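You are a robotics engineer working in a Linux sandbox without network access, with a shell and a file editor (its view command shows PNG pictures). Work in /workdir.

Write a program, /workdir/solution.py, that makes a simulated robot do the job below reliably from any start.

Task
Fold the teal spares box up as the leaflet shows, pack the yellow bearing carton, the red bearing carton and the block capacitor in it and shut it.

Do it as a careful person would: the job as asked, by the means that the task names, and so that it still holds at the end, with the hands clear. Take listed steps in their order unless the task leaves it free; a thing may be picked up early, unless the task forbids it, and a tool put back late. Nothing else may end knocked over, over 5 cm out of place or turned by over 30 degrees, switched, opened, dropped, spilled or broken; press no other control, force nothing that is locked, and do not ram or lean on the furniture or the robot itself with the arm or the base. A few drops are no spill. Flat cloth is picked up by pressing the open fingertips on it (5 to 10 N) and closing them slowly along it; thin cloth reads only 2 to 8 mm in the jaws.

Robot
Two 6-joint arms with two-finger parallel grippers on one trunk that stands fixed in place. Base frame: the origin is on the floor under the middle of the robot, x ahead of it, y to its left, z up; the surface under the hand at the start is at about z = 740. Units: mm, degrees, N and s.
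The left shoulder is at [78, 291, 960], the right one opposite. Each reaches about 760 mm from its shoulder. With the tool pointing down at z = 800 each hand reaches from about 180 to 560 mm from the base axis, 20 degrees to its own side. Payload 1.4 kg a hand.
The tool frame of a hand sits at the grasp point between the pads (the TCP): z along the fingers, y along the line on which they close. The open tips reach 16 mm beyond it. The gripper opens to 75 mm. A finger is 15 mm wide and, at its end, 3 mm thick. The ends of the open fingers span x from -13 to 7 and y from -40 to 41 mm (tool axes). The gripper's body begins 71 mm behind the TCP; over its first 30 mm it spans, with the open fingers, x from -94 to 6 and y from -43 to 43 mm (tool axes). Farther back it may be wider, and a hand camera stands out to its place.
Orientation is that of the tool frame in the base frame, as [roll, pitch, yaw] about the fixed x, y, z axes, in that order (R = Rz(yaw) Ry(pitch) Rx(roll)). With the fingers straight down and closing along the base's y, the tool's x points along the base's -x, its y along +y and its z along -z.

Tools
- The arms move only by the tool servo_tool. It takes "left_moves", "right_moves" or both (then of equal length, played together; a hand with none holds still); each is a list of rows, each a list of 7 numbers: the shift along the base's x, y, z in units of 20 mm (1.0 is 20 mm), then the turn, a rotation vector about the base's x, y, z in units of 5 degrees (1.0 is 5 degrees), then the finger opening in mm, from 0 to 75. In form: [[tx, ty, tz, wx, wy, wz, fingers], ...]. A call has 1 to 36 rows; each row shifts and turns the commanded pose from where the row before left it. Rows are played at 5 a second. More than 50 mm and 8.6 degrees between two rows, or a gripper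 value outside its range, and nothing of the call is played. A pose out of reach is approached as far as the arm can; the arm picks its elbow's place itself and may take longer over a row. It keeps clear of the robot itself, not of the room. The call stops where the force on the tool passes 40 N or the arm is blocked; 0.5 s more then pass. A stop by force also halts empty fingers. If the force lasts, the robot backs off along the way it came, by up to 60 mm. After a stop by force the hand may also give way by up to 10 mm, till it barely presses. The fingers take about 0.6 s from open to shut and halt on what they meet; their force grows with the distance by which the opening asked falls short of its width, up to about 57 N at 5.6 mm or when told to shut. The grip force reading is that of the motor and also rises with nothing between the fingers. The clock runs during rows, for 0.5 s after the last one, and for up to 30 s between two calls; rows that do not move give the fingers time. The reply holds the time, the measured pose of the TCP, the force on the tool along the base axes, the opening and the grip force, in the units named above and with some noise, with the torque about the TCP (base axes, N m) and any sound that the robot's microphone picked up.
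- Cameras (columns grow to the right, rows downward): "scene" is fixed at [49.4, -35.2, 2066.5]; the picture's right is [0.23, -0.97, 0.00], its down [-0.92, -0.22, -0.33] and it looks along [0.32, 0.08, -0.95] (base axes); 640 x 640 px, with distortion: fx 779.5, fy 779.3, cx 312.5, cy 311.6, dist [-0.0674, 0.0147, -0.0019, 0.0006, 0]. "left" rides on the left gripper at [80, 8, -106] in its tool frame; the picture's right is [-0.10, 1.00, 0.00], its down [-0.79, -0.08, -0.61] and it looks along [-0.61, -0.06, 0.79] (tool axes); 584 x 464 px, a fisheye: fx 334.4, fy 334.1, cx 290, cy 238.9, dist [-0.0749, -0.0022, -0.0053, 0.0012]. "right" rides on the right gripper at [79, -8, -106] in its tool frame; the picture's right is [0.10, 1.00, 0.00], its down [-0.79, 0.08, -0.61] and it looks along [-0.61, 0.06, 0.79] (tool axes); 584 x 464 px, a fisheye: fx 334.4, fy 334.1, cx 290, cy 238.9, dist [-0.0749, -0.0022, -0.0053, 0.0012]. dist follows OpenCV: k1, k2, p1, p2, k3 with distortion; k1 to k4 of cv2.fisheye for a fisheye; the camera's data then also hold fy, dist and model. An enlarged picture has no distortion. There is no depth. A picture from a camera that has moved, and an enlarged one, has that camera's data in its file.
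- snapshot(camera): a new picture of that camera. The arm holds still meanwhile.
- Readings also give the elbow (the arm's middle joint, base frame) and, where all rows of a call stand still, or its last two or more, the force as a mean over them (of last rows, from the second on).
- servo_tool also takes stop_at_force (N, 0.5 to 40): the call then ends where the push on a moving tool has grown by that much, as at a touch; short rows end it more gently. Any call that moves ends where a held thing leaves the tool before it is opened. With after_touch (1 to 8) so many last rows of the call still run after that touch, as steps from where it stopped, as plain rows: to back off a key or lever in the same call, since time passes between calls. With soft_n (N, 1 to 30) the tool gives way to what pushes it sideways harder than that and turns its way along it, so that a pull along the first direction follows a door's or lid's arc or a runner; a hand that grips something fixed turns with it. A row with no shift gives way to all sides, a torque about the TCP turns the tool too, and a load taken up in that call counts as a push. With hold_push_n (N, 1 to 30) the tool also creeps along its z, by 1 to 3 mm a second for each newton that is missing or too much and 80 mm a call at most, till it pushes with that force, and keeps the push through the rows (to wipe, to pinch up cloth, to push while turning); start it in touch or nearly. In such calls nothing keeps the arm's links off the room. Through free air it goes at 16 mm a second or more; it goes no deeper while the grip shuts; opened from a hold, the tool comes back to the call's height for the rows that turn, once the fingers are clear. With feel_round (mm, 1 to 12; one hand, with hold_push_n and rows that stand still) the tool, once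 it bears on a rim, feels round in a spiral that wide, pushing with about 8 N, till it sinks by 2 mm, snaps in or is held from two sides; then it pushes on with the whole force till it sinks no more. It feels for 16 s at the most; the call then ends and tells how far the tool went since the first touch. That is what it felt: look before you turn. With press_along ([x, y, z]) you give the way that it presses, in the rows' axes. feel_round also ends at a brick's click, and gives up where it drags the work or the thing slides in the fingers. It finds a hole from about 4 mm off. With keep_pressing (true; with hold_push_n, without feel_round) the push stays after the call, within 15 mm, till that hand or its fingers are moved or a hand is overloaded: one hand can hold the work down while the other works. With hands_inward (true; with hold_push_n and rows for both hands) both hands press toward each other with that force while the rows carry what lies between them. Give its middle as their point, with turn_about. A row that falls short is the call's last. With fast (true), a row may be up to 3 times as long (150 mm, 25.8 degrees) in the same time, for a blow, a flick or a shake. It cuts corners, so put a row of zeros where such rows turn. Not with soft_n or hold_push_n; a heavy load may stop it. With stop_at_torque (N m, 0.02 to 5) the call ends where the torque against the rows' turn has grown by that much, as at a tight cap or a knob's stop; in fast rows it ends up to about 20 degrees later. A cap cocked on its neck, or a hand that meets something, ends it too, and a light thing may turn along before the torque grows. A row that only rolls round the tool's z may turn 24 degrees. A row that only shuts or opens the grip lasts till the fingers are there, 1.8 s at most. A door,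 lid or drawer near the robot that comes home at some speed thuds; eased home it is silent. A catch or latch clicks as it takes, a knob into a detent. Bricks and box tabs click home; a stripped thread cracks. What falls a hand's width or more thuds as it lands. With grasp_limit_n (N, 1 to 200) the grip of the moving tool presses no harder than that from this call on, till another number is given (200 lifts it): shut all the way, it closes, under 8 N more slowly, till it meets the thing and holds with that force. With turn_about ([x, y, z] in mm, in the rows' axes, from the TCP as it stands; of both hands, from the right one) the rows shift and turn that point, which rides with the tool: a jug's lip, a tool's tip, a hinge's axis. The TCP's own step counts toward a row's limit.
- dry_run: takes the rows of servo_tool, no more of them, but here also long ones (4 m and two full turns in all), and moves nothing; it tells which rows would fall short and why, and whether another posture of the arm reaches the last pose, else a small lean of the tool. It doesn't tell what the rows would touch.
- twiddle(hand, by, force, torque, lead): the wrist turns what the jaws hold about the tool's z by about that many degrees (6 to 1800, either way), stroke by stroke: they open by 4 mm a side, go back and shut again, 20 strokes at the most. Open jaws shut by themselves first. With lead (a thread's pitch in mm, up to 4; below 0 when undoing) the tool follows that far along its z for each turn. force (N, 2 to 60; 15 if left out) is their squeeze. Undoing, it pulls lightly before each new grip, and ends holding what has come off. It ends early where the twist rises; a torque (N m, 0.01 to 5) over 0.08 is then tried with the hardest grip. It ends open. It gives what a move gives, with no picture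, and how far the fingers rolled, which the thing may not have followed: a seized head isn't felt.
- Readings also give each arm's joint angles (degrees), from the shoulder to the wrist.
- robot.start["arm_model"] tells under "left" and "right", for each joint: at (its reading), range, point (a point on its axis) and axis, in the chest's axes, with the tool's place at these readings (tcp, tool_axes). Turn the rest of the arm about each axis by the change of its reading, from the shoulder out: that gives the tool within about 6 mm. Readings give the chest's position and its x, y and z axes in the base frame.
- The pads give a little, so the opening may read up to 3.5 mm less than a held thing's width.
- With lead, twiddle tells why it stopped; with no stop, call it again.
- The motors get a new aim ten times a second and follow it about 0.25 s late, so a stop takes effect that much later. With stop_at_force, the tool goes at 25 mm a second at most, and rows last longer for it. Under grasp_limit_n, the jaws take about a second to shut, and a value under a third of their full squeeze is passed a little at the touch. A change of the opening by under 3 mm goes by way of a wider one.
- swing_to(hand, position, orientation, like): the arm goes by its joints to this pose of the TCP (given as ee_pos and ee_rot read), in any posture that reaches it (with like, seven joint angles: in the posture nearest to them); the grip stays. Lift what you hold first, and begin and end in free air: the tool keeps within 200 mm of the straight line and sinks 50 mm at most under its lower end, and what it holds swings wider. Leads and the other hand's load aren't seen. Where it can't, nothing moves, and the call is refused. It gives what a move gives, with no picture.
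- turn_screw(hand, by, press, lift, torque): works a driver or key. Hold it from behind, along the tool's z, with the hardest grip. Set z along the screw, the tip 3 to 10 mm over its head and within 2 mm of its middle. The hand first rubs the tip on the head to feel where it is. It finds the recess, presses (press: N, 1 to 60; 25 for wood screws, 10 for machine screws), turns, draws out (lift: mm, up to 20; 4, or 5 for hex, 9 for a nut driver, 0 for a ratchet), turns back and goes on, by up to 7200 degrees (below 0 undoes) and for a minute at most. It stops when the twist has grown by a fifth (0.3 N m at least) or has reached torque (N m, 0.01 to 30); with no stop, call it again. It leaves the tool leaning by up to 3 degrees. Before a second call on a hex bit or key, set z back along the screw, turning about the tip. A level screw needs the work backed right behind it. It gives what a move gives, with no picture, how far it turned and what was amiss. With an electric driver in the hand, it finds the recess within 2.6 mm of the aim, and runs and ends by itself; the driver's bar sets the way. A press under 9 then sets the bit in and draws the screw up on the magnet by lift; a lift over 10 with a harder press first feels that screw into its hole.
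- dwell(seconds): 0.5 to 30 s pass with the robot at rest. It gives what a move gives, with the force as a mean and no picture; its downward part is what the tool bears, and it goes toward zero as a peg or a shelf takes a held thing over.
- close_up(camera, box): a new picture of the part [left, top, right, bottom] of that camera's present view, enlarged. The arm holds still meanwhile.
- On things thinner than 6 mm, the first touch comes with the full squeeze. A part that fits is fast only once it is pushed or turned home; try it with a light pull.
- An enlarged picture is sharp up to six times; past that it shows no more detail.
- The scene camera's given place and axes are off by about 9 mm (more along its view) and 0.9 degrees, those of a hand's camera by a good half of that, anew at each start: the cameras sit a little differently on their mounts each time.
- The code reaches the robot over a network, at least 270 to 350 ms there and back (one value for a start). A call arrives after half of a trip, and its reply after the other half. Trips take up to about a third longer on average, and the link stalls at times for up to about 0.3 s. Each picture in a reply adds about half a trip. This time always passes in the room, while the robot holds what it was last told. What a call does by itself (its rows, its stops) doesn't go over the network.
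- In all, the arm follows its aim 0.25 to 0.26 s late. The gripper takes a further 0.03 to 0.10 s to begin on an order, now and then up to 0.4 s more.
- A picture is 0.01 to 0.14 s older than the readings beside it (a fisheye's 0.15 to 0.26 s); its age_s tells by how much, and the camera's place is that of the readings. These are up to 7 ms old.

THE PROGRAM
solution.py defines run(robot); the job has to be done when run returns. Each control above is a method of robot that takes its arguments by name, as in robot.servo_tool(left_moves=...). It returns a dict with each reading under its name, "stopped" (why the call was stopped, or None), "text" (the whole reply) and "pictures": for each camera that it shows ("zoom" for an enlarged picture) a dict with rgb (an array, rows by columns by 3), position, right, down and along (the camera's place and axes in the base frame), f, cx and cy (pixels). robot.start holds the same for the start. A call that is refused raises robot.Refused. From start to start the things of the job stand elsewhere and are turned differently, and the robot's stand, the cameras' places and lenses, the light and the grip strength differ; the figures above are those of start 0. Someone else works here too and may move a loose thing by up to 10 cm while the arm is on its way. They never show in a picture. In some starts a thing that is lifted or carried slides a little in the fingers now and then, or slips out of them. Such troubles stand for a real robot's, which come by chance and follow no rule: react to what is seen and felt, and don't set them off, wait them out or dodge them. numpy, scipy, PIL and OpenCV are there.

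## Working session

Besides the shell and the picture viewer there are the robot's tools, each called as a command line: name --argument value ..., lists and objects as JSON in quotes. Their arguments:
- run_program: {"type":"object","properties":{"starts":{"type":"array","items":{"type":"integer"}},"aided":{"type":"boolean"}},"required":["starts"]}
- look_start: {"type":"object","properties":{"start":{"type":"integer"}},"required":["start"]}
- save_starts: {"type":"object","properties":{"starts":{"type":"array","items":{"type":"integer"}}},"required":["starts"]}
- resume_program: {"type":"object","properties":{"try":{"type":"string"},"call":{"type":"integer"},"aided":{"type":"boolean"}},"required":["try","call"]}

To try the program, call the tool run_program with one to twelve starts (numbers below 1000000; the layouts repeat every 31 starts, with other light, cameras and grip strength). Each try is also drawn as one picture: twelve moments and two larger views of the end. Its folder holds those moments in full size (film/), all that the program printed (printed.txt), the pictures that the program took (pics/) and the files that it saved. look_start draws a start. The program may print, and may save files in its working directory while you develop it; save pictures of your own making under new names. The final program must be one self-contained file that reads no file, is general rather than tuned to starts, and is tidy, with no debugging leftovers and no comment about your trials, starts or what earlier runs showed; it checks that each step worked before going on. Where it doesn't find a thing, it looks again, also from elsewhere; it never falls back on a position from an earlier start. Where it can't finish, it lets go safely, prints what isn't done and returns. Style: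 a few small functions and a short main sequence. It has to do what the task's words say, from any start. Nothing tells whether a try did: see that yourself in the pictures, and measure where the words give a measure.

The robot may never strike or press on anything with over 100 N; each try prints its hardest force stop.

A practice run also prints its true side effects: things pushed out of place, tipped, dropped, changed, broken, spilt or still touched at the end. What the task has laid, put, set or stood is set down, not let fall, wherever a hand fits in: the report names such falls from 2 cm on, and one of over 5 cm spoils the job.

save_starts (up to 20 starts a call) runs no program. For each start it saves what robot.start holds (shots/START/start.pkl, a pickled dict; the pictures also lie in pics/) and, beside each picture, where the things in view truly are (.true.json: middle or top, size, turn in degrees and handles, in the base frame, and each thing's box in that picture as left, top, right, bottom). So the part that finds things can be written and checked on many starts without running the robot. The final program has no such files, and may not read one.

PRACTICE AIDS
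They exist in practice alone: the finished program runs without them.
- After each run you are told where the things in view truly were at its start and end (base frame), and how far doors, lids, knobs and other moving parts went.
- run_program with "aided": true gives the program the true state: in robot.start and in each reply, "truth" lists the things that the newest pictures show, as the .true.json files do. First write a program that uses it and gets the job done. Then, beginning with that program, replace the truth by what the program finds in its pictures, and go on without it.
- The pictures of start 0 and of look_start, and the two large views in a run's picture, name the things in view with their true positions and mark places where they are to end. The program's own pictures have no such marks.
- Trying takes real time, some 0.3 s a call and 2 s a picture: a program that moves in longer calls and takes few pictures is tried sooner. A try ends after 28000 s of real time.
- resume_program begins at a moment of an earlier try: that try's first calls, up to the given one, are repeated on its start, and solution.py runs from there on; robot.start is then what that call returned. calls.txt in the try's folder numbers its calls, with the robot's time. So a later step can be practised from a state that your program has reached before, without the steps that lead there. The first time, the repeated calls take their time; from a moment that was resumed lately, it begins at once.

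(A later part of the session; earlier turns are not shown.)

```bash
cd /workdir && cat src/e_items.py src/f_main.py
```

```text
# ---------------------------------------------------------------- the things to pack

# A thing's size, its place on the box's floor and a test of its colour, given as shares of the table's.
Item = namedtuple("Item", "size slot colour")
ITEMS = {
    "yellow bearing carton": Item((40, 40, 17), (-17, -30), lambda r, g, b: (b < 0.74 * r) & (g > 0.72 * r) & (r > 0.3)),
    "red bearing carton": Item((43, 43, 17), (-17, 30), lambda r, g, b: (g < 0.72 * r) & (r > 0.25)),
    "block capacitor": Item((47, 32, 20), (37, 0), lambda r, g, b: (b > 1.15 * r) & (g < 1.6 * r) & (r < 0.55))}
CUBOID = np.array(list(np.ndindex(2, 2, 2))) - [0.5, 0.5, 0]
FINE = np.stack(np.meshgrid(np.arange(150, 850, 1.5), np.arange(-580, 580, 1.5), [TABLE], indexing="ij"), -1)[:, :, 0]
# Where the left hand looks round from: x, y, height, the camera's heading and the pitch. The right one mirrors it.
LOOKOUTS = [(330, 290, 160, 180, 0), (330, 130, 160, 160, -4), (400, 370, 160, 195, 8), (450, 190, 160, 165, 20)]
PARKING = [(x, y) for x in range(300, 571, 30) for y in range(-390, 391, 30)]
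ELBOW_ROOM = 40
PLAY = [(22, 0, 0), (-22, 0, 0), (0, 22, 0), (0, -22, 0)]
LOW, HIGH = 32, 68  # how high things are carried over the table, and over the box's walls


def centroid(outline):
    moments = cv2.moments(outline)
    return np.array([moments["m10"], moments["m01"]]) / moments["m00"]


def match_outline(blob, size, origin):
    """How well a block of a size, seen from origin, can cover a blob on the table's plane, and at what place."""
    def shadow(place):
        corners = carry(on_table(place), CUBOID * size) - origin
        return cv2.convexHull((origin + corners * (TABLE - origin[2]) / corners[:, 2:])[:, :2].astype("f4"))

    place, matches = np.r_[centroid(blob), 0], []
    for place[2] in range(0, 180, 3):
        place[:2] += centroid(blob) - centroid(shadow(place))
        common = cv2.intersectConvexConvex(blob, shadow(place))[0]
        matches.append((common / (cv2.contourArea(blob) + cv2.contourArea(shadow(place)) - common), *place))
    return max(matches)


def find_item(view, eye, item):
    """The best match (quality, x, y, heading) for a thing in a picture."""
    rgb = cv2.GaussianBlur(view.picture["rgb"].astype("f4"), (0, 0), 0.7)
    coloured = item.colour(*np.moveaxis(rgb / view.table, -1, 0))
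    pixels = project(view.picture, eye, FINE)
    mask = cv2.morphologyEx((sample(coloured * view.lit, pixels) > 0.5).astype("u1"), cv2.MORPH_CLOSE, np.ones((5, 5)))
    mask = cv2.morphologyEx(mask, cv2.MORPH_OPEN, np.ones((3, 3)))
    blue = sample(rgb[..., 2], pixels)
    backdrop = sample((view.card | (view.teal < -0.1)) & ~coloured, pixels)
    matches = [(0, 0, 0, 0)]
    for contour in cv2.findContours(mask, cv2.RETR_LIST, cv2.CHAIN_APPROX_SIMPLE)[0]:
        hull = cv2.convexHull(contour)
        whole = (hull > 0).all() and (hull < np.subtract(mask.shape[::-1], 1)).all()
        if whole and 400 < cv2.contourArea(hull) < 3000 and min(cv2.minAreaRect(hull)[1]) > 14:
            inside = cv2.fillConvexPoly(np.zeros_like(mask), hull, 1)
            around = cv2.dilate(inside, np.ones((15, 15))) > cv2.dilate(inside, np.ones((5, 5)))
            dark, bright = np.percentile(blue[cv2.erode(inside, np.ones((7, 7))) > 0], [15, 95])
            if backdrop[around].mean() > 0.55 and mask[inside > 0].mean() > 0.55 and bright > 1.6 * dark + 10:
                matches.append(match_outline(FINE[hull[:, 0, 1], hull[:, 0, 0], :2].astype("f4"), item.size, eye[:3, 3]))
    return max(matches)


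def spot_item(cell, name, hand):
    """Bring a thing's place up to date from a hand's camera; False if it does not show."""
    view = cell.picture(hand)
    quality, *place = find_item(view, cell.box.eye(cell.arms[hand], view), ITEMS[name])
    cell.robot.say("   spot", name, hand, 100 * quality, np.array(place), cell.robot.item(name))  #dbg
    if quality > 0.7:
        cell.items[name] = np.array(place)
    return quality > 0.7


def place_of(cell, name):
    """Where a thing lies; if that is not known, both hands look round for it."""
    if name in cell.items or any(spot_item(cell, name, hand) for hand in HANDS):
        return cell.items[name]
    for x, y, height, camera, pitch in LOOKOUTS:
        for hand, sign in zip(HANDS, (1, -1)):
            cell.send(hand, Way(aim((x, sign * y, TABLE + height), sign * camera, pitch), OPEN))
            if spot_item(cell, name, hand):
                return cell.items[name]
    raise Trouble(f"the {name} was not found")


def find_items(cell):
    """Note the things that show plainly in the first pictures."""
    views = [(view, cell.box.eye(cell.arms[camera], view) if camera in HANDS else camera_pose(view.picture))
             for camera, view in cell.first_views().items()]
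    for name, item in ITEMS.items():
        quality, *place = max(find_item(view, eye, item) for view, eye in views)
        cell.robot.say("   first", name, 100 * quality, np.array(place), cell.robot.item(name))  #dbg
        if quality > 0.78:
            cell.items[name] = np.array(place)


def worth(margin):
    """What a margin of comfort counts: a lack of it much, plenty of it nothing more."""
    return np.minimum(np.minimum(8 * margin - 70, margin), 30)


def gripping(point, camera, pitch):
    return aim(np.add(point, UP * (3.5 + 6.3 * abs(np.sin(np.radians(pitch))))), camera, pitch)


def locate(cell, name, hand, grip):
    """Look for a thing from above a grip, then from higher up, where glare falls elsewhere, then everywhere."""
    for pose in (shift(UP * 62) @ grip, shift(UP * 100) @ grip @ shift([30, 30, 0])):
        cell.send(hand, Way(pose, OPEN))
        if spot_item(cell, name, hand):
            return
    del cell.items[name]
    place_of(cell, name)


def others(cell, name):
    return np.reshape([place for other, place in cell.items.items() if other != name], (-1, 3))


def best_grip(cell, name, hand, pitch):
    """The merit and the pose of the best grip on a thing, for a hand at a pitch."""
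    x, y, angle = place_of(cell, name)
    walls, options = standing(cell.box.shape), []
    for quarter in range(4):
        grip = gripping((x, y, TABLE), angle + 90 * quarter, pitch)
        room = min(min(gap(walls, finger) - 16, gap(others(cell, name), finger) - 38) for finger in carry(grip, [(-4, 38, 0), (-4, -38, 0)]))
        merit = worth(comfort(hand, [grip, shift(UP * 80) @ grip], x + 45).min()) + 2 * min(room, 0)
        options.append((merit + 25 * (quarter % 2) * (ITEMS[name].size[0] != ITEMS[name].size[1]), grip))
    return max(options, key=lambda option: option[0])


def pick(cell, name, hand, pitch):
    """Look at a thing from near by till it is where it was expected, then grip it."""
    for _ in range(4):
        before, grip = cell.items[name], best_grip(cell, name, hand, pitch)[1]
        locate(cell, name, hand, grip)
        merit, seen = best_grip(cell, name, hand, pitch)
        if merit < -50 and np.linalg.norm((cell.items[name] - before)[:2]) > 25:
            break
        if np.linalg.norm((seen - grip)[:3, 3]) < 18 and np.linalg.norm(turn_between(grip, seen)) < 25:
            way = Way(seen, OPEN)
            cell.move({hand: [raised(way, 50), raised(way, 26)]}, step=14)
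            cell.move({hand: [way]}, wait=1)
            cell.carrier = hand
            cell.move({hand: [way._replace(width=0)]}, wait=5, grip=30)
            if not ITEMS[name].size[1] - 7 < cell.arms[hand].width < ITEMS[name].size[0] + 3:
                break
            return
    raise Trouble(f"the {name} was not gripped")


def set_down(cell, name, hand, drop):
    """Carry the held thing low to a pose of the hand, lower it till it rests and let go."""
    arm, walls, frame = cell.arms[hand], standing(cell.box.shape), cell.box.frame
    width = arm.width
    del cell.items[name]
    ways = route(hand, arm.way, Way(shift(UP * (TABLE + LOW - drop[2, 3])) @ drop, 0), TABLE + LOW)
    cell.move({hand: [raised(way, np.interp(gap(walls, way.pose[:3, 3]), [75, 120], [HIGH - LOW, 0])) for way in ways]}, step=30, wait=1, grip=30)
    if panel_at(carry(np.linalg.inv(frame), drop[:3, 3])) == NAMES.index("floor"):
        with suppress(Trouble):
            drop = cell.sight(hand) @ np.linalg.inv(frame) @ drop
    way = Way(drop, 0)
    cell.move({hand: [raised(way, 18)]}, step=12, grip=30)
    cell.move({hand: [way, way._replace(push=np.r_[-3 * UP, 0, 0, 0])]}, step=4, wait=2, grip=30)
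    if arm.width < width - 8:
        raise Trouble(f"the {name} slipped out of the fingers")
    cell.carrier = None
    cell.items[name] = np.r_[drop[:2, 3], np.degrees(np.arctan2(drop[1, 1], drop[0, 1]))]
    way = way._replace(width=width + 13)
    cell.move({hand: [way, way, way, raised(way, 25), raised(way, 62)]}, step=12)
    locate(cell, name, hand, drop)


def plan_move(cell, name, drops, pitches):
    """The merit, hand, pitch and pose for the best of some drops, each a merit, a point and the camera's heading by hand."""
    options = []
    for hand in HANDS:
        for pitch in pitches:
            poses = np.array([gripping(point, cameras[hand], pitch) for _, point, cameras in drops])
            from_other = np.abs(poses[:, 1, 3] - SHOULDERS[other_hand(hand)][1]) - 160
            merits = worth(np.minimum(comfort(hand, poses), from_other)) + [merit for merit, _, _ in drops]
            options.append((merits.max() + best_grip(cell, name, hand, pitch)[0] - abs(pitch) / 3, hand, pitch, poses[merits.argmax()]))
    return max(options, key=lambda option: option[0])


def move_item(cell, name, plan):
    merit, hand, pitch, drop = plan
    cell.robot.say("move", name, hand, pitch, merit, drop[:3, 3])  #dbg
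    pick(cell, name, hand, pitch)
    set_down(cell, name, hand, drop)


def spare_reach(point):
    """By how much a point lies within easy reach of an arm."""
    return 540 - gap(np.array(list(SHOULDERS.values())), point)


def parking_merit(cell, name, swept, point):
    """How free a point is of the blank's way and of the other things, and how well a hand reaches it."""
    room = min(gap(swept, point), gap(others(cell, name), point) - 25)
    return min(room - ELBOW_ROOM, spare_reach(point) / 2, 25)


def park(cell, name, swept):
    """Put a thing where it is out of the way and in easy reach."""
    drops = []
    for point in PARKING:
        cameras = {hand: np.degrees(np.arctan2(*(shoulder[:2] - point)[::-1])) for hand, shoulder in SHOULDERS.items()}
        merit = 2 * parking_merit(cell, name, swept, point) - np.linalg.norm(place_of(cell, name)[:2] - point) / 15
        drops.append((merit, (*point, TABLE), cameras))
    move_item(cell, name, plan_move(cell, name, drops, (-24, -12, 0, 15, 28, 40, 48)))


def clear_way(cell, places):
    """Park the things that lie where the blank goes on its way to some places, or too far off to be packed from there."""
    def in_the_way(name):
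        point = place_of(cell, name)
        return gap(swept, point) < ELBOW_ROOM or spare_reach(point) < 0

    legs = [slide_path(*leg)[::2] for leg in zip([cell.box.place, *places], places)]
    swept = swept_by(np.concatenate(legs + [places + play for play in PLAY]))
    for name in [name for name in ITEMS if in_the_way(name)]:
        persist(cell, lambda: park(cell, name, swept), lambda: not in_the_way(name))


def packed(cell, name):
    """Whether a thing lies in the box, clear of where the flap and the wings go."""
    corners = carry(np.linalg.inv(cell.box.frame) @ on_table(place_of(cell, name)), CUBOID * ITEMS[name].size)
    return -52 < corners[:, 0].min() and corners[:, 0].max() < 74 and np.abs(corners[:, 1]).max() < 70


def put_in(cell, name):
    """Put a thing in the box, by way of a better place if it lies awkwardly."""
    def plan():
        cameras = {"left": cell.box.shape[2] + 180, "right": cell.box.shape[2]}
        return plan_move(cell, name, [(0, carry(cell.box.frame, (*ITEMS[name].slot, CARD)), cameras)], (10, 22))

    if spare_reach(place_of(cell, name)) < 0 or plan()[0] < -60:
        park(cell, name, swept_by([cell.box.place]))
    move_item(cell, name, plan())


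# ---------------------------------------------------------------- the job

# Where the box has to lie for the arms to reach their work: x, y and the heading of the lid.
STATIONS = np.array([[390.0, -60, -45], [362, -28, -25], [360, 45, -82], [360, 85, -82]])
# How far a panel is bent, for how many seconds and with what force, the angle that it should keep and the least that will do.
Bend = namedtuple("Bend", "goal seconds force rest least")
SIDE, WING, FLAP = Bend(147, 16, 13, 87, 83), Bend(170, 0, 6, 96, 89), Bend(104, 0, 4.5, 62, 55)
# For each panel: the station, the hand, its camera's side and its pitches for nipping and for pushing, and the other
# hand's hold, which is a spot and a posture.
FLAPS = {
    "right side": (0, "right", -90, 0, -30, ((0, 10), -120, 0, 22, 180), SIDE),
    "left side": (1, "left", 90, 3, 0, ((0, -30), 0, 0, 14, -120), SIDE),
    "left wing": (3, "right", 90, 0, -30, ((200, -30), 150, 0, 24, 195), WING),
    "right wing": (3, "right", -90, -5, -30, ((200, 10), -100, 0, 28, 180), WING),
    "flap": (3, "right", -90, 5, 0, ((140, 0), 120, 0, 22, 180), FLAP)}
# For each ear: the hand, its camera's side and the other hand's hold.
EARS = {
    "left back ear": ("right", 0, ((-150, 0), -120, 0, 0, 0)),
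    "right back ear": ("right", 180, ((-150, 0), -90, 0, 12, 180)),
    "left front ear": ("left", 0, ((160, 0), -150, 0, 0, 0)),
    "right front ear": ("left", 180, ((220, 0), -150, 0, 0, 0))}


def bring(cell, station):
    """Have the box lie at a station; while its front is still flat, nothing may lie in its way."""
    def there():
        miss = cell.box.place - STATIONS[station]
        return np.linalg.norm(miss[:2]) < 20 and abs(wrap(miss[2])) < 6

    def seen_there():
        survey(cell, min(HANDS, key=lambda hand: np.linalg.norm((cell.arms[hand].pose - cell.box.frame)[:3, 3])))
        return there()

    if cell.clicks < 2:
        clear_way(cell, STATIONS[station:3])
    if not there():
        move = drag if max(cell.box.angle(f"{side} side") for side in HANDS) > 60 else slide
        persist(cell, lambda: move(cell, STATIONS[station]), seen_there, tries=12)


def seen_angle(cell, hand, name):
    survey(cell, hand)
    return cell.box.angle(name)


def find(cell, _):
    find_box(cell)
    find_items(cell)


def fold_flap(cell, name):
    station, hand, camera, nip_pitch, pitch, hold, bend = FLAPS[name]

    def loosen():
        bring(cell, station)
        nip(cell, name, hand, camera, nip_pitch)

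    def fold():
        if cell.box.angle(name) < 20:
            persist(cell, loosen, lambda: seen_angle(cell, hand, name) > 6.5, tries=6)
        bring(cell, station)
        push_over(cell, (name, hand, camera, pitch), hold, *bend[:4])

    persist(cell, fold, lambda: seen_angle(cell, hand, name) > bend.least)


def fold_ear(cell, name):
    def fold():
        bring(cell, 2)
        turn_ear(cell, name, *EARS[name])

    persist(cell, fold, lambda: seen_angle(cell, EARS[name][0], name) > 78)


def fold_wall(cell, name):
    def fold():
        bring(cell, 2)
        if sum(map(cell.box.angle, STRIP)) < 12:
            nip(cell, "inner wall", "left", 90, 0, lean=32)
        fold_front(cell, (name, "left", 90, -15), ((40, 0), -120, 0, 22, -60))

    def locked():
        if cell.clicks >= 2:
            cell.box.guesses.clear()
        survey(cell, "left")
        return cell.clicks >= 2

    persist(cell, fold, locked)


def pack(cell, name):
    persist(cell, lambda: put_in(cell, name), lambda: packed(cell, name), tries=5)


def shut(cell, _):
    def close():
        wall, lid = cell.box.angle("back wall"), cell.box.angle("lid")
        if wall < 20:
            bring(cell, 3)
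        back, clamp = Section(cell, "back wall", "right", -90, 20), Section(cell, "front wall", "left", 90, -24)
        if lid < 30:
            lower_lid(back, clamp)
        elif wall + lid < 145:
            lower_sprung_lid(back, clamp)
        front = Section(cell, "back wall", "left", -90, -10)
        tuck_flap(back, front)
        press_lid(front)

    def stays_shut():
        cell.send("left", Section(cell, "front wall", "left", 0, 30).finger(0, (90, 30), 0, OPEN))
        cell.robot.dwell(seconds=8)
        survey(cell, "left")
        return cell.box.angle("back wall") + cell.box.angle("lid") > 175 and cell.box.angle("flap") > 72

    cell.box.guesses = likely_angles("back wall")
    persist(cell, close, stays_shut)


STEPS = [("find", find, "box"), ("fold", fold_flap, "right side"), ("fold", fold_flap, "left side"),
         *[("fold", fold_ear, name) for name in EARS], ("fold", fold_wall, "front wall"),
         *[("fold", fold_flap, name) for name in ("left wing", "right wing", "flap")],
         *[("pack", pack, name) for name in ITEMS], ("shut", shut, "lid")]


def run(robot):
    cell = Cell(robot)
    for number, (_, step, name) in enumerate(STEPS):
        cell.box.guesses += likely_angles(name)
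        try:
            step(cell, name)
        except Trouble as trouble:
            print(f"Stopped, as {trouble}. Not done:", ", ".join(f"{verb} the {name}" for verb, _, name in STEPS[number:]))
            break
    with recovering(cell):
        withdraw(cell)
        cell.travel(**HOMES)
```

```bash
cd /workdir && cat dev_res.py dev_full.py build.py; ls
```

```text
import sys; sys.path.insert(0,'/workdir')
from spy import *
def run(robot):
    s,c=begin(robot,f'/workdir/runs/042_start{start_no()}/ck_block_capacitor.pkl')
    for n,a in zip(STRIP,(89,85,94)): c.box.expect_angle(n,a,2)
    job(s,after='block_capacitor')
import sys; sys.path.insert(0,'/workdir')
from spy import *
def run(robot):
    s,c=begin(robot); s.variant=start_no()%2; job(s)
#!/usr/bin/env python3
"""build.py dev -> core.py (with #dbg lines); build.py final -> solution.py without them"""
import glob,sys,re
t=''.join(open(f).read() for f in sorted(glob.glob('/workdir/src/?_*.py')))
if sys.argv[1:]==['final']:
    open('/workdir/solution.py','w').write(''.join(l for l in t.splitlines(True) if '#dbg' not in l))
open('/workdir/core.py','w').write(t)
__pycache__
build.py
core.py
dev.py
dev_full.py
dev_res.py
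ed.py
kin.py
lk.py
mont.py
ovl.py
pics
pin.py
runs
sh.py
shots
solution.py
spy.py
src
start0
sum.py
tmp
vis.py
```

```bash
cd /workdir && cat spy.py sh.py sum.py lk.py tmp/sim5.py; ls runs | tail -20
```

```text
"""dev harness: logs, checkpoints"""
import sys,os,re,pickle,time,copy; sys.path.insert(0,'/workdir')
import numpy as np
from core import *
import core
np.set_printoptions(precision=1,suppress=True,linewidth=220)
def start_no(): return int(re.search(r'start(\d+)',os.getcwd()).group(1))
def short(n): return ''.join(w[0] for w in n.split()) if ' ' in n else n
def f(a,p=1): return '['+' '.join(f'{x:.{p}f}' for x in a)+']'
class Spy:
    def __init__(s,robot,n=0):
        s.r=robot; s.variant=0; s.start=robot.start; s.n=n; s.out=open('out.txt','w'); s.last=robot.start; s.looks=[]; s.moves=[]; s.truth={}; s.t=0; s.cell=None; s.Refused=robot.Refused; s.note(robot.start)
    def __getattr__(s,k):
        fn=getattr(s.r,k)
        def call(**kw):
            r=fn(**kw); s.n+=1; s.last=r; s.t=r.get('time',s.t)
            s.note(r)
            return r
        return call
    def note(s,r):
        for t in r.get('truth',[]): s.truth[t['name']+str(t.get('size',[''])[0] if 'carton' in t['name'] else '')]=t
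    def item(s,name):
        t=[t for t in s.truth.values() if t.get('size',[0])[0]==ITEMS[name].size[0]]
        return f(np.r_[t[0]['centre'],t[0]['yaw']%180,t[0]['tilt']],0) if t else '-'
    def ang(s):
        o=''
        for t in s.last.get('truth',[]):
            if t['name']=='teal spares box': o=f"box({t['centre'][0]:.0f},{t['centre'][1]:.0f},{t['centre'][2]-741:.0f},{wrap(t['yaw']+90):.0f},t{t['tilt']}) "+o
            if 'now' in t and abs(t['now'])>1.5: o+=f"{short(t['name'][16:])}={t['now']:.0f} "
        return o
    def say(s,*a): print(f'{s.n} {s.t:.0f}s',*[f(x) if isinstance(x,np.ndarray) else f'{x:.1f}' if isinstance(x,float) else x for x in a],file=s.out,flush=True)
    def played(s,cell,routes,done):
        o=''; B=np.linalg.inv(cell.box.frame)
        for h in routes:
            a=cell.arms[h]; p=(B@a.pose)[:3,3]; o+=f" {h[0]}{f(p,0)}"+(f" e{f(p-(B@a.way.pose)[:3,3],0)}" if done else '')+f" w{a.width:.0f}"+(f" F{f(B[:3,:3]@a.way.push[:3],0)}" if a.way.push.any() else '')
            if done: s.moves.append((s.n,h,a.joints,a.wanted,a.slack.copy(),0,a.way.push,a.adrift,s.last[h+'_ft_force']))
        snd=[l for l in s.last['text'].splitlines() if re.search('sound|click|thud|short|heard|snap|micro',l,re.I)]
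        s.say('  .'+o,s.ang(),(s.last['stopped'] or '')[:150],' '.join(snd)[:200])
    def looking(s,cell,hand,view):
        a=cell.arms[hand]; s.looks.append(dict(n=s.n,hand=hand,state=cell.box.state.copy(),cover=cell.box.cover.copy(),mount=a.mount,lens=a.lens,truth=copy.deepcopy(s.truth),likely=list(cell.box.guesses),pic={k:(cv2.imencode('.png',v)[1] if k=='rgb' else v) for k,v in view.picture.items()}))
    def looked(s,cell,hand):
        b=cell.box; s.looks[-1]['after']=b.state.copy(); s.say('look',hand[0],b.last[0],b.last[1],str(b.last[2]).replace(',',''),f(b.shape[:3]),'off',f(cell.arms[hand].offsets),' '.join(f'{short(n)}={b.angle(n):.0f}' for n in NAMES[1:] if abs(b.angle(n))>2))
    def film(s,r=190,p=(0,0,20)):
        sc=s.scene; q=carry(s.cell.box.frame,p); c=project(sc,camera_pose(sc),q); k=r*sc['f']/np.linalg.norm(q-sc['position'])
        s.close_up(camera='scene',box=[int(x) for x in np.clip([c[0]-k,c[1]-k,c[0]+k,c[1]+k],0,639)]); s.say('film')
    def check(s,name):
        c=s.cell; r=c.robot; c.robot=None; pickle.dump((s.n,c,s.scene),open(f'ck_{name}.pkl','wb')); c.robot=r; s.say('=====',name); s.dump()
    def dump(s): pickle.dump((s.looks,s.moves),open('log.pkl','wb'))
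def begin(robot,ck=None):
    s=Spy(robot)
    if ck:
        s.n,cell,s.scene=pickle.load(open(ck,'rb')); cell.robot=s; cell.__dict__.setdefault('items',{}); cell.__dict__.setdefault('clicks',0); cell.__dict__.setdefault('carrier',None); b=cell.box; b.shape=b.state[12:]
        for i,a in enumerate(cell.arms.values()): a.offsets=b.state[6*i:6*i+6]
    else: cell=Cell(s); s.scene={k:v for k,v in robot.start['pictures']['scene'].items() if k!='rgb'}
    s.cell=cell
    return s,cell
def steps(s,seq,after=None,tries=1):
    import traceback
    names=[n for n,_ in seq]; bad=0
    for n,fn in seq[names.index(after)+1 if after else 0:]:
        try: fn()
        except Trouble as e:
            s.say('TROUBLE',e); bad+=1
            try: s.film(); withdraw(s.cell)
            except Trouble as e: s.say('TROUBLE2',e); break
            if bad>tries: break
        except Exception: s.say('EXC',traceback.format_exc()[-700:]); break
        s.check(n)
    s.dump()
def job(s,after=None,until=None,extra=()):
    """run core.STEPS with checkpoints"""
    import traceback
    seq=[(n.replace(' ','_').split('_bearing')[0],fn,n) for _,fn,n in STEPS]; names=[q[0] for q in seq]
    for key,fn,n in seq[names.index(after)+1 if after else 0:names.index(until)+1 if until else None]:
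        s.cell.box.guesses+=likely_angles(n)
        try: fn(s.cell,n)
        except Trouble as e: s.say('GAVE UP',key,e); break
        except Exception: s.say('EXC',traceback.format_exc()[-900:]); break
        s.check(key)
    else: s.say('ALL DONE')
    if not until:
        with recovering(s.cell): withdraw(s.cell); s.cell.travel(**HOMES)
    s.dump()
#!/usr/bin/env python3
"""sh.py run_start from [to] [-l]: compact view of out.txt"""
import sys,re
L=open(f'runs/{sys.argv[1]}/out.txt').read().splitlines(); a=[x for x in sys.argv[2:] if x[0]!='-']
def at(k): 
    if k.isdigit(): return next((i for i,l in enumerate(L) if l.split()[:1] and l.split()[0].isdigit() and int(l.split()[0])>=int(k)),len(L))
    return next((i for i,l in enumerate(L) if l.endswith('===== '+k)),len(L))
i=at(a[0]) if a else 0; j=at(a[1])+1 if len(a)>1 else len(L); prev={}; out=[]
for l in L[i:j]:
    if re.search(r'look [lr]  |film',l) and '-l' not in sys.argv: continue
    if l.startswith(' '):
        continue
    if 'sweep' in l and out: out[-1]+=' S'+'/'.join(l.split()[3:]); continue
    l=re.sub(r' \d+s +\.?','',l,count=1); l=l.replace('-0 ','0 ').replace('-0]','0]').replace(' w0','')
    if 'look' not in l:
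        def same(m):
            k,v=m.group(1),m.group(2)
            if prev.get(k)==v: return ''
            prev[k]=v; return m.group(0)
        l=re.sub(r' (\w+)=(-?\d+)',same,l); l=re.sub(r' (box)(\(.*?\))',same,l)
        l=re.sub(r' ([lr])(\[[^]]*\] e\[[^]]*\])',same,l)
    out.append(re.sub(' +',' ',l)[:230])
print('\n'.join(out))
#!/usr/bin/env python3
import sys,glob,re
for d in sorted(glob.glob(f'runs/{sys.argv[1]}_start*')):
    o=[]
    try: L=open(d+'/out.txt').read().splitlines()
    except: continue
    for i,l in enumerate(L):
        w=l.split()
        if '=====' in l: o.append(''.join(x[0] for x in w[-1].split('_'))+'@'+w[0])
        elif re.search('TROUBLE|GAVE|SURVEY|ALL DONE|AGAIN',l): o.append('<'+w[0]+' '+re.sub(r'TROUBLE |a move was stopped: |\(\d+, \d+, \[.*','',' '.join(w[2:]))[:55]+'>')
        elif 'EXC' in l: o.append('EXC '+' '.join(L[-5:])[-330:])
    print(d[5:],' '.join(o))
#!/usr/bin/env python3
"""lk.py RUN:n ... : replay looks and draw them (green found, red wrong, yellow neither)"""
import sys,pickle; sys.path.insert(0,'/workdir')
from spy import *
from types import SimpleNamespace as NS
import functools,glob
@functools.cache
def looks(run): return [{**l,'run':run} for l in pickle.load(open(glob.glob(f'/workdir/runs/{run.replace("_","_start")}/log.pkl')[0],'rb'))[0]]
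def old_guesses(l):
    tr=true_angles(l); names=[n for _,_,n in STEPS]; last=1
    for i,n in enumerate(names):
        if n in NAMES and (abs(tr.get(n,0))>14 or l['state'][14+NAMES.index(n)]>14 or (n=='lid' and tr.get('back wall',0)>10) or (n=='front wall' and tr.get('inner wall',0)>5)): last=i
    return [g for n in names[:last+1] for g in likely_angles(n)]
def load(l):
    pic=dict(l['pic']); pic['rgb']=cv2.imdecode(pic['rgb'],1)
    arms={h:NS(name=h,lens=l['lens'],mount=l['mount']) for h in HANDS}; T=Tracker(arms); T.state[:]=l['state']; T.cover=l['cover'].copy(); T.guesses=l.get('likely') or old_guesses(l)
    if 'likely' not in l:
        tr=true_angles(l); pic=balanced(pic,gains(l['run'],l['hand']))
        if tr.get('flap',0)>40: T.expect_angle('flap',64,4)
        if tr.get('front wall',0)>80:
            for n,a in zip(STRIP,(89,80,100)): T.expect_angle(n,a,2)
    return T,arms[l['hand']],View(pic)
@functools.cache
def gains(run,c):
    import json
    r='/workdir/runs/'+run.replace("_","_start"); return colour_gains({**json.load(open(f'{r}/pics/000_{c}.json')),'rgb':cv2.imread(f'{r}/pics/000_{c}.png')[...,::-1]})
def true_angles(l):
    o={}
    for t in l['truth'].values():
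        if 'now' in t: o[t['name'][16:].replace('lid wing','wing').replace('lid flap','flap')]=t['now']
    return o
def draw(T,arm,view,state,text=''):
    eye=T.eye(arm,view,state); im=(255*(view.picture['rgb'][...,::-1]/255)**0.7).astype('u1').copy()
    _,px,ac=view.rim(state[12:],eye); found=view.edges(px,ac,3)[1]; r,w=view.compare(state[12:],eye); im[w]=(255,0,255)
    for p,a in zip(px,found): cv2.circle(im,tuple(map(int,p)),1,(0,255,0) if a else (0,255,255),-1)
    cv2.putText(im,f'{text} {found.sum()} {w.sum()}',(4,16),0,.5,(255,255,255)); return im
def sheet(ims,cols=3):
    while len(ims)%cols: ims.append(ims[0]*0)
    cv2.imwrite('/workdir/tmp/a.png',np.vstack([np.hstack(ims[k:k+cols]) for k in range(0,len(ims),cols)]))
if __name__=='__main__':
    ims=[]
    for a in sys.argv[1:]:
        run,n=a.split(':'); l=min(looks(run),key=lambda l:abs(l['n']-int(n))); T,arm,view=load(l)
        try: T.update(arm,view); ok='ok'
        except Trouble: ok='REJ'
        st=T.best.state; tr=true_angles(l)
        print(run,l['n'],l['hand'],ok,T.last,f(st[12:15],0),' '.join(f"{short(n)}={st[14+i]:.0f}/{tr.get(n,np.nan):.0f}" for i,n in enumerate(NAMES) if i and (abs(st[14+i]-tr.get(n,st[14+i]))>4)))
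        ims.append(draw(T,arm,view,st,f'{run}:{l["n"]}'))
    sheet(ims,min(3,len(ims)))
"""offline: lid kinematics"""
from sim1 import *
O=np.load('/workdir/tmp/offs.npy'); rng=np.random.default_rng(1)
for k in range(6):
  for st in ((0,0),(50,50)):
    c=make(k); c.box.state[:12]=O[k%len(O)]
    for a in c.arms.values(): a.restart()
    c.travel(**HOMES); c.box.expect_place(STATIONS[3]+rng.uniform(-1,1,3)*[14,14,5]); c.robot.log=[]; c.clicks=2
    for n in NAMES[1:]: c.box.expect_angle(n,{'back wall':st[0],'lid':st[1],'flap':62}.get(n,90))
    c.worst=[99,99]
    try: shut(c,'lid')
    except Trouble as e: print('FAIL',e)
    print(k,st,np.round(c.worst)); print('\n'.join([l[:170] for l in c.robot.log if '!!' in l][:4]))
041_start129
041_start130
041_start131
041_start132
041_start133
041_start134
041_start135
042_start136
042_start137
042_start138
042_start139
042_start140
042_start141
042_start142
042_start143
042_start144
042_start145
042_start146
042_start147
043_start147
```

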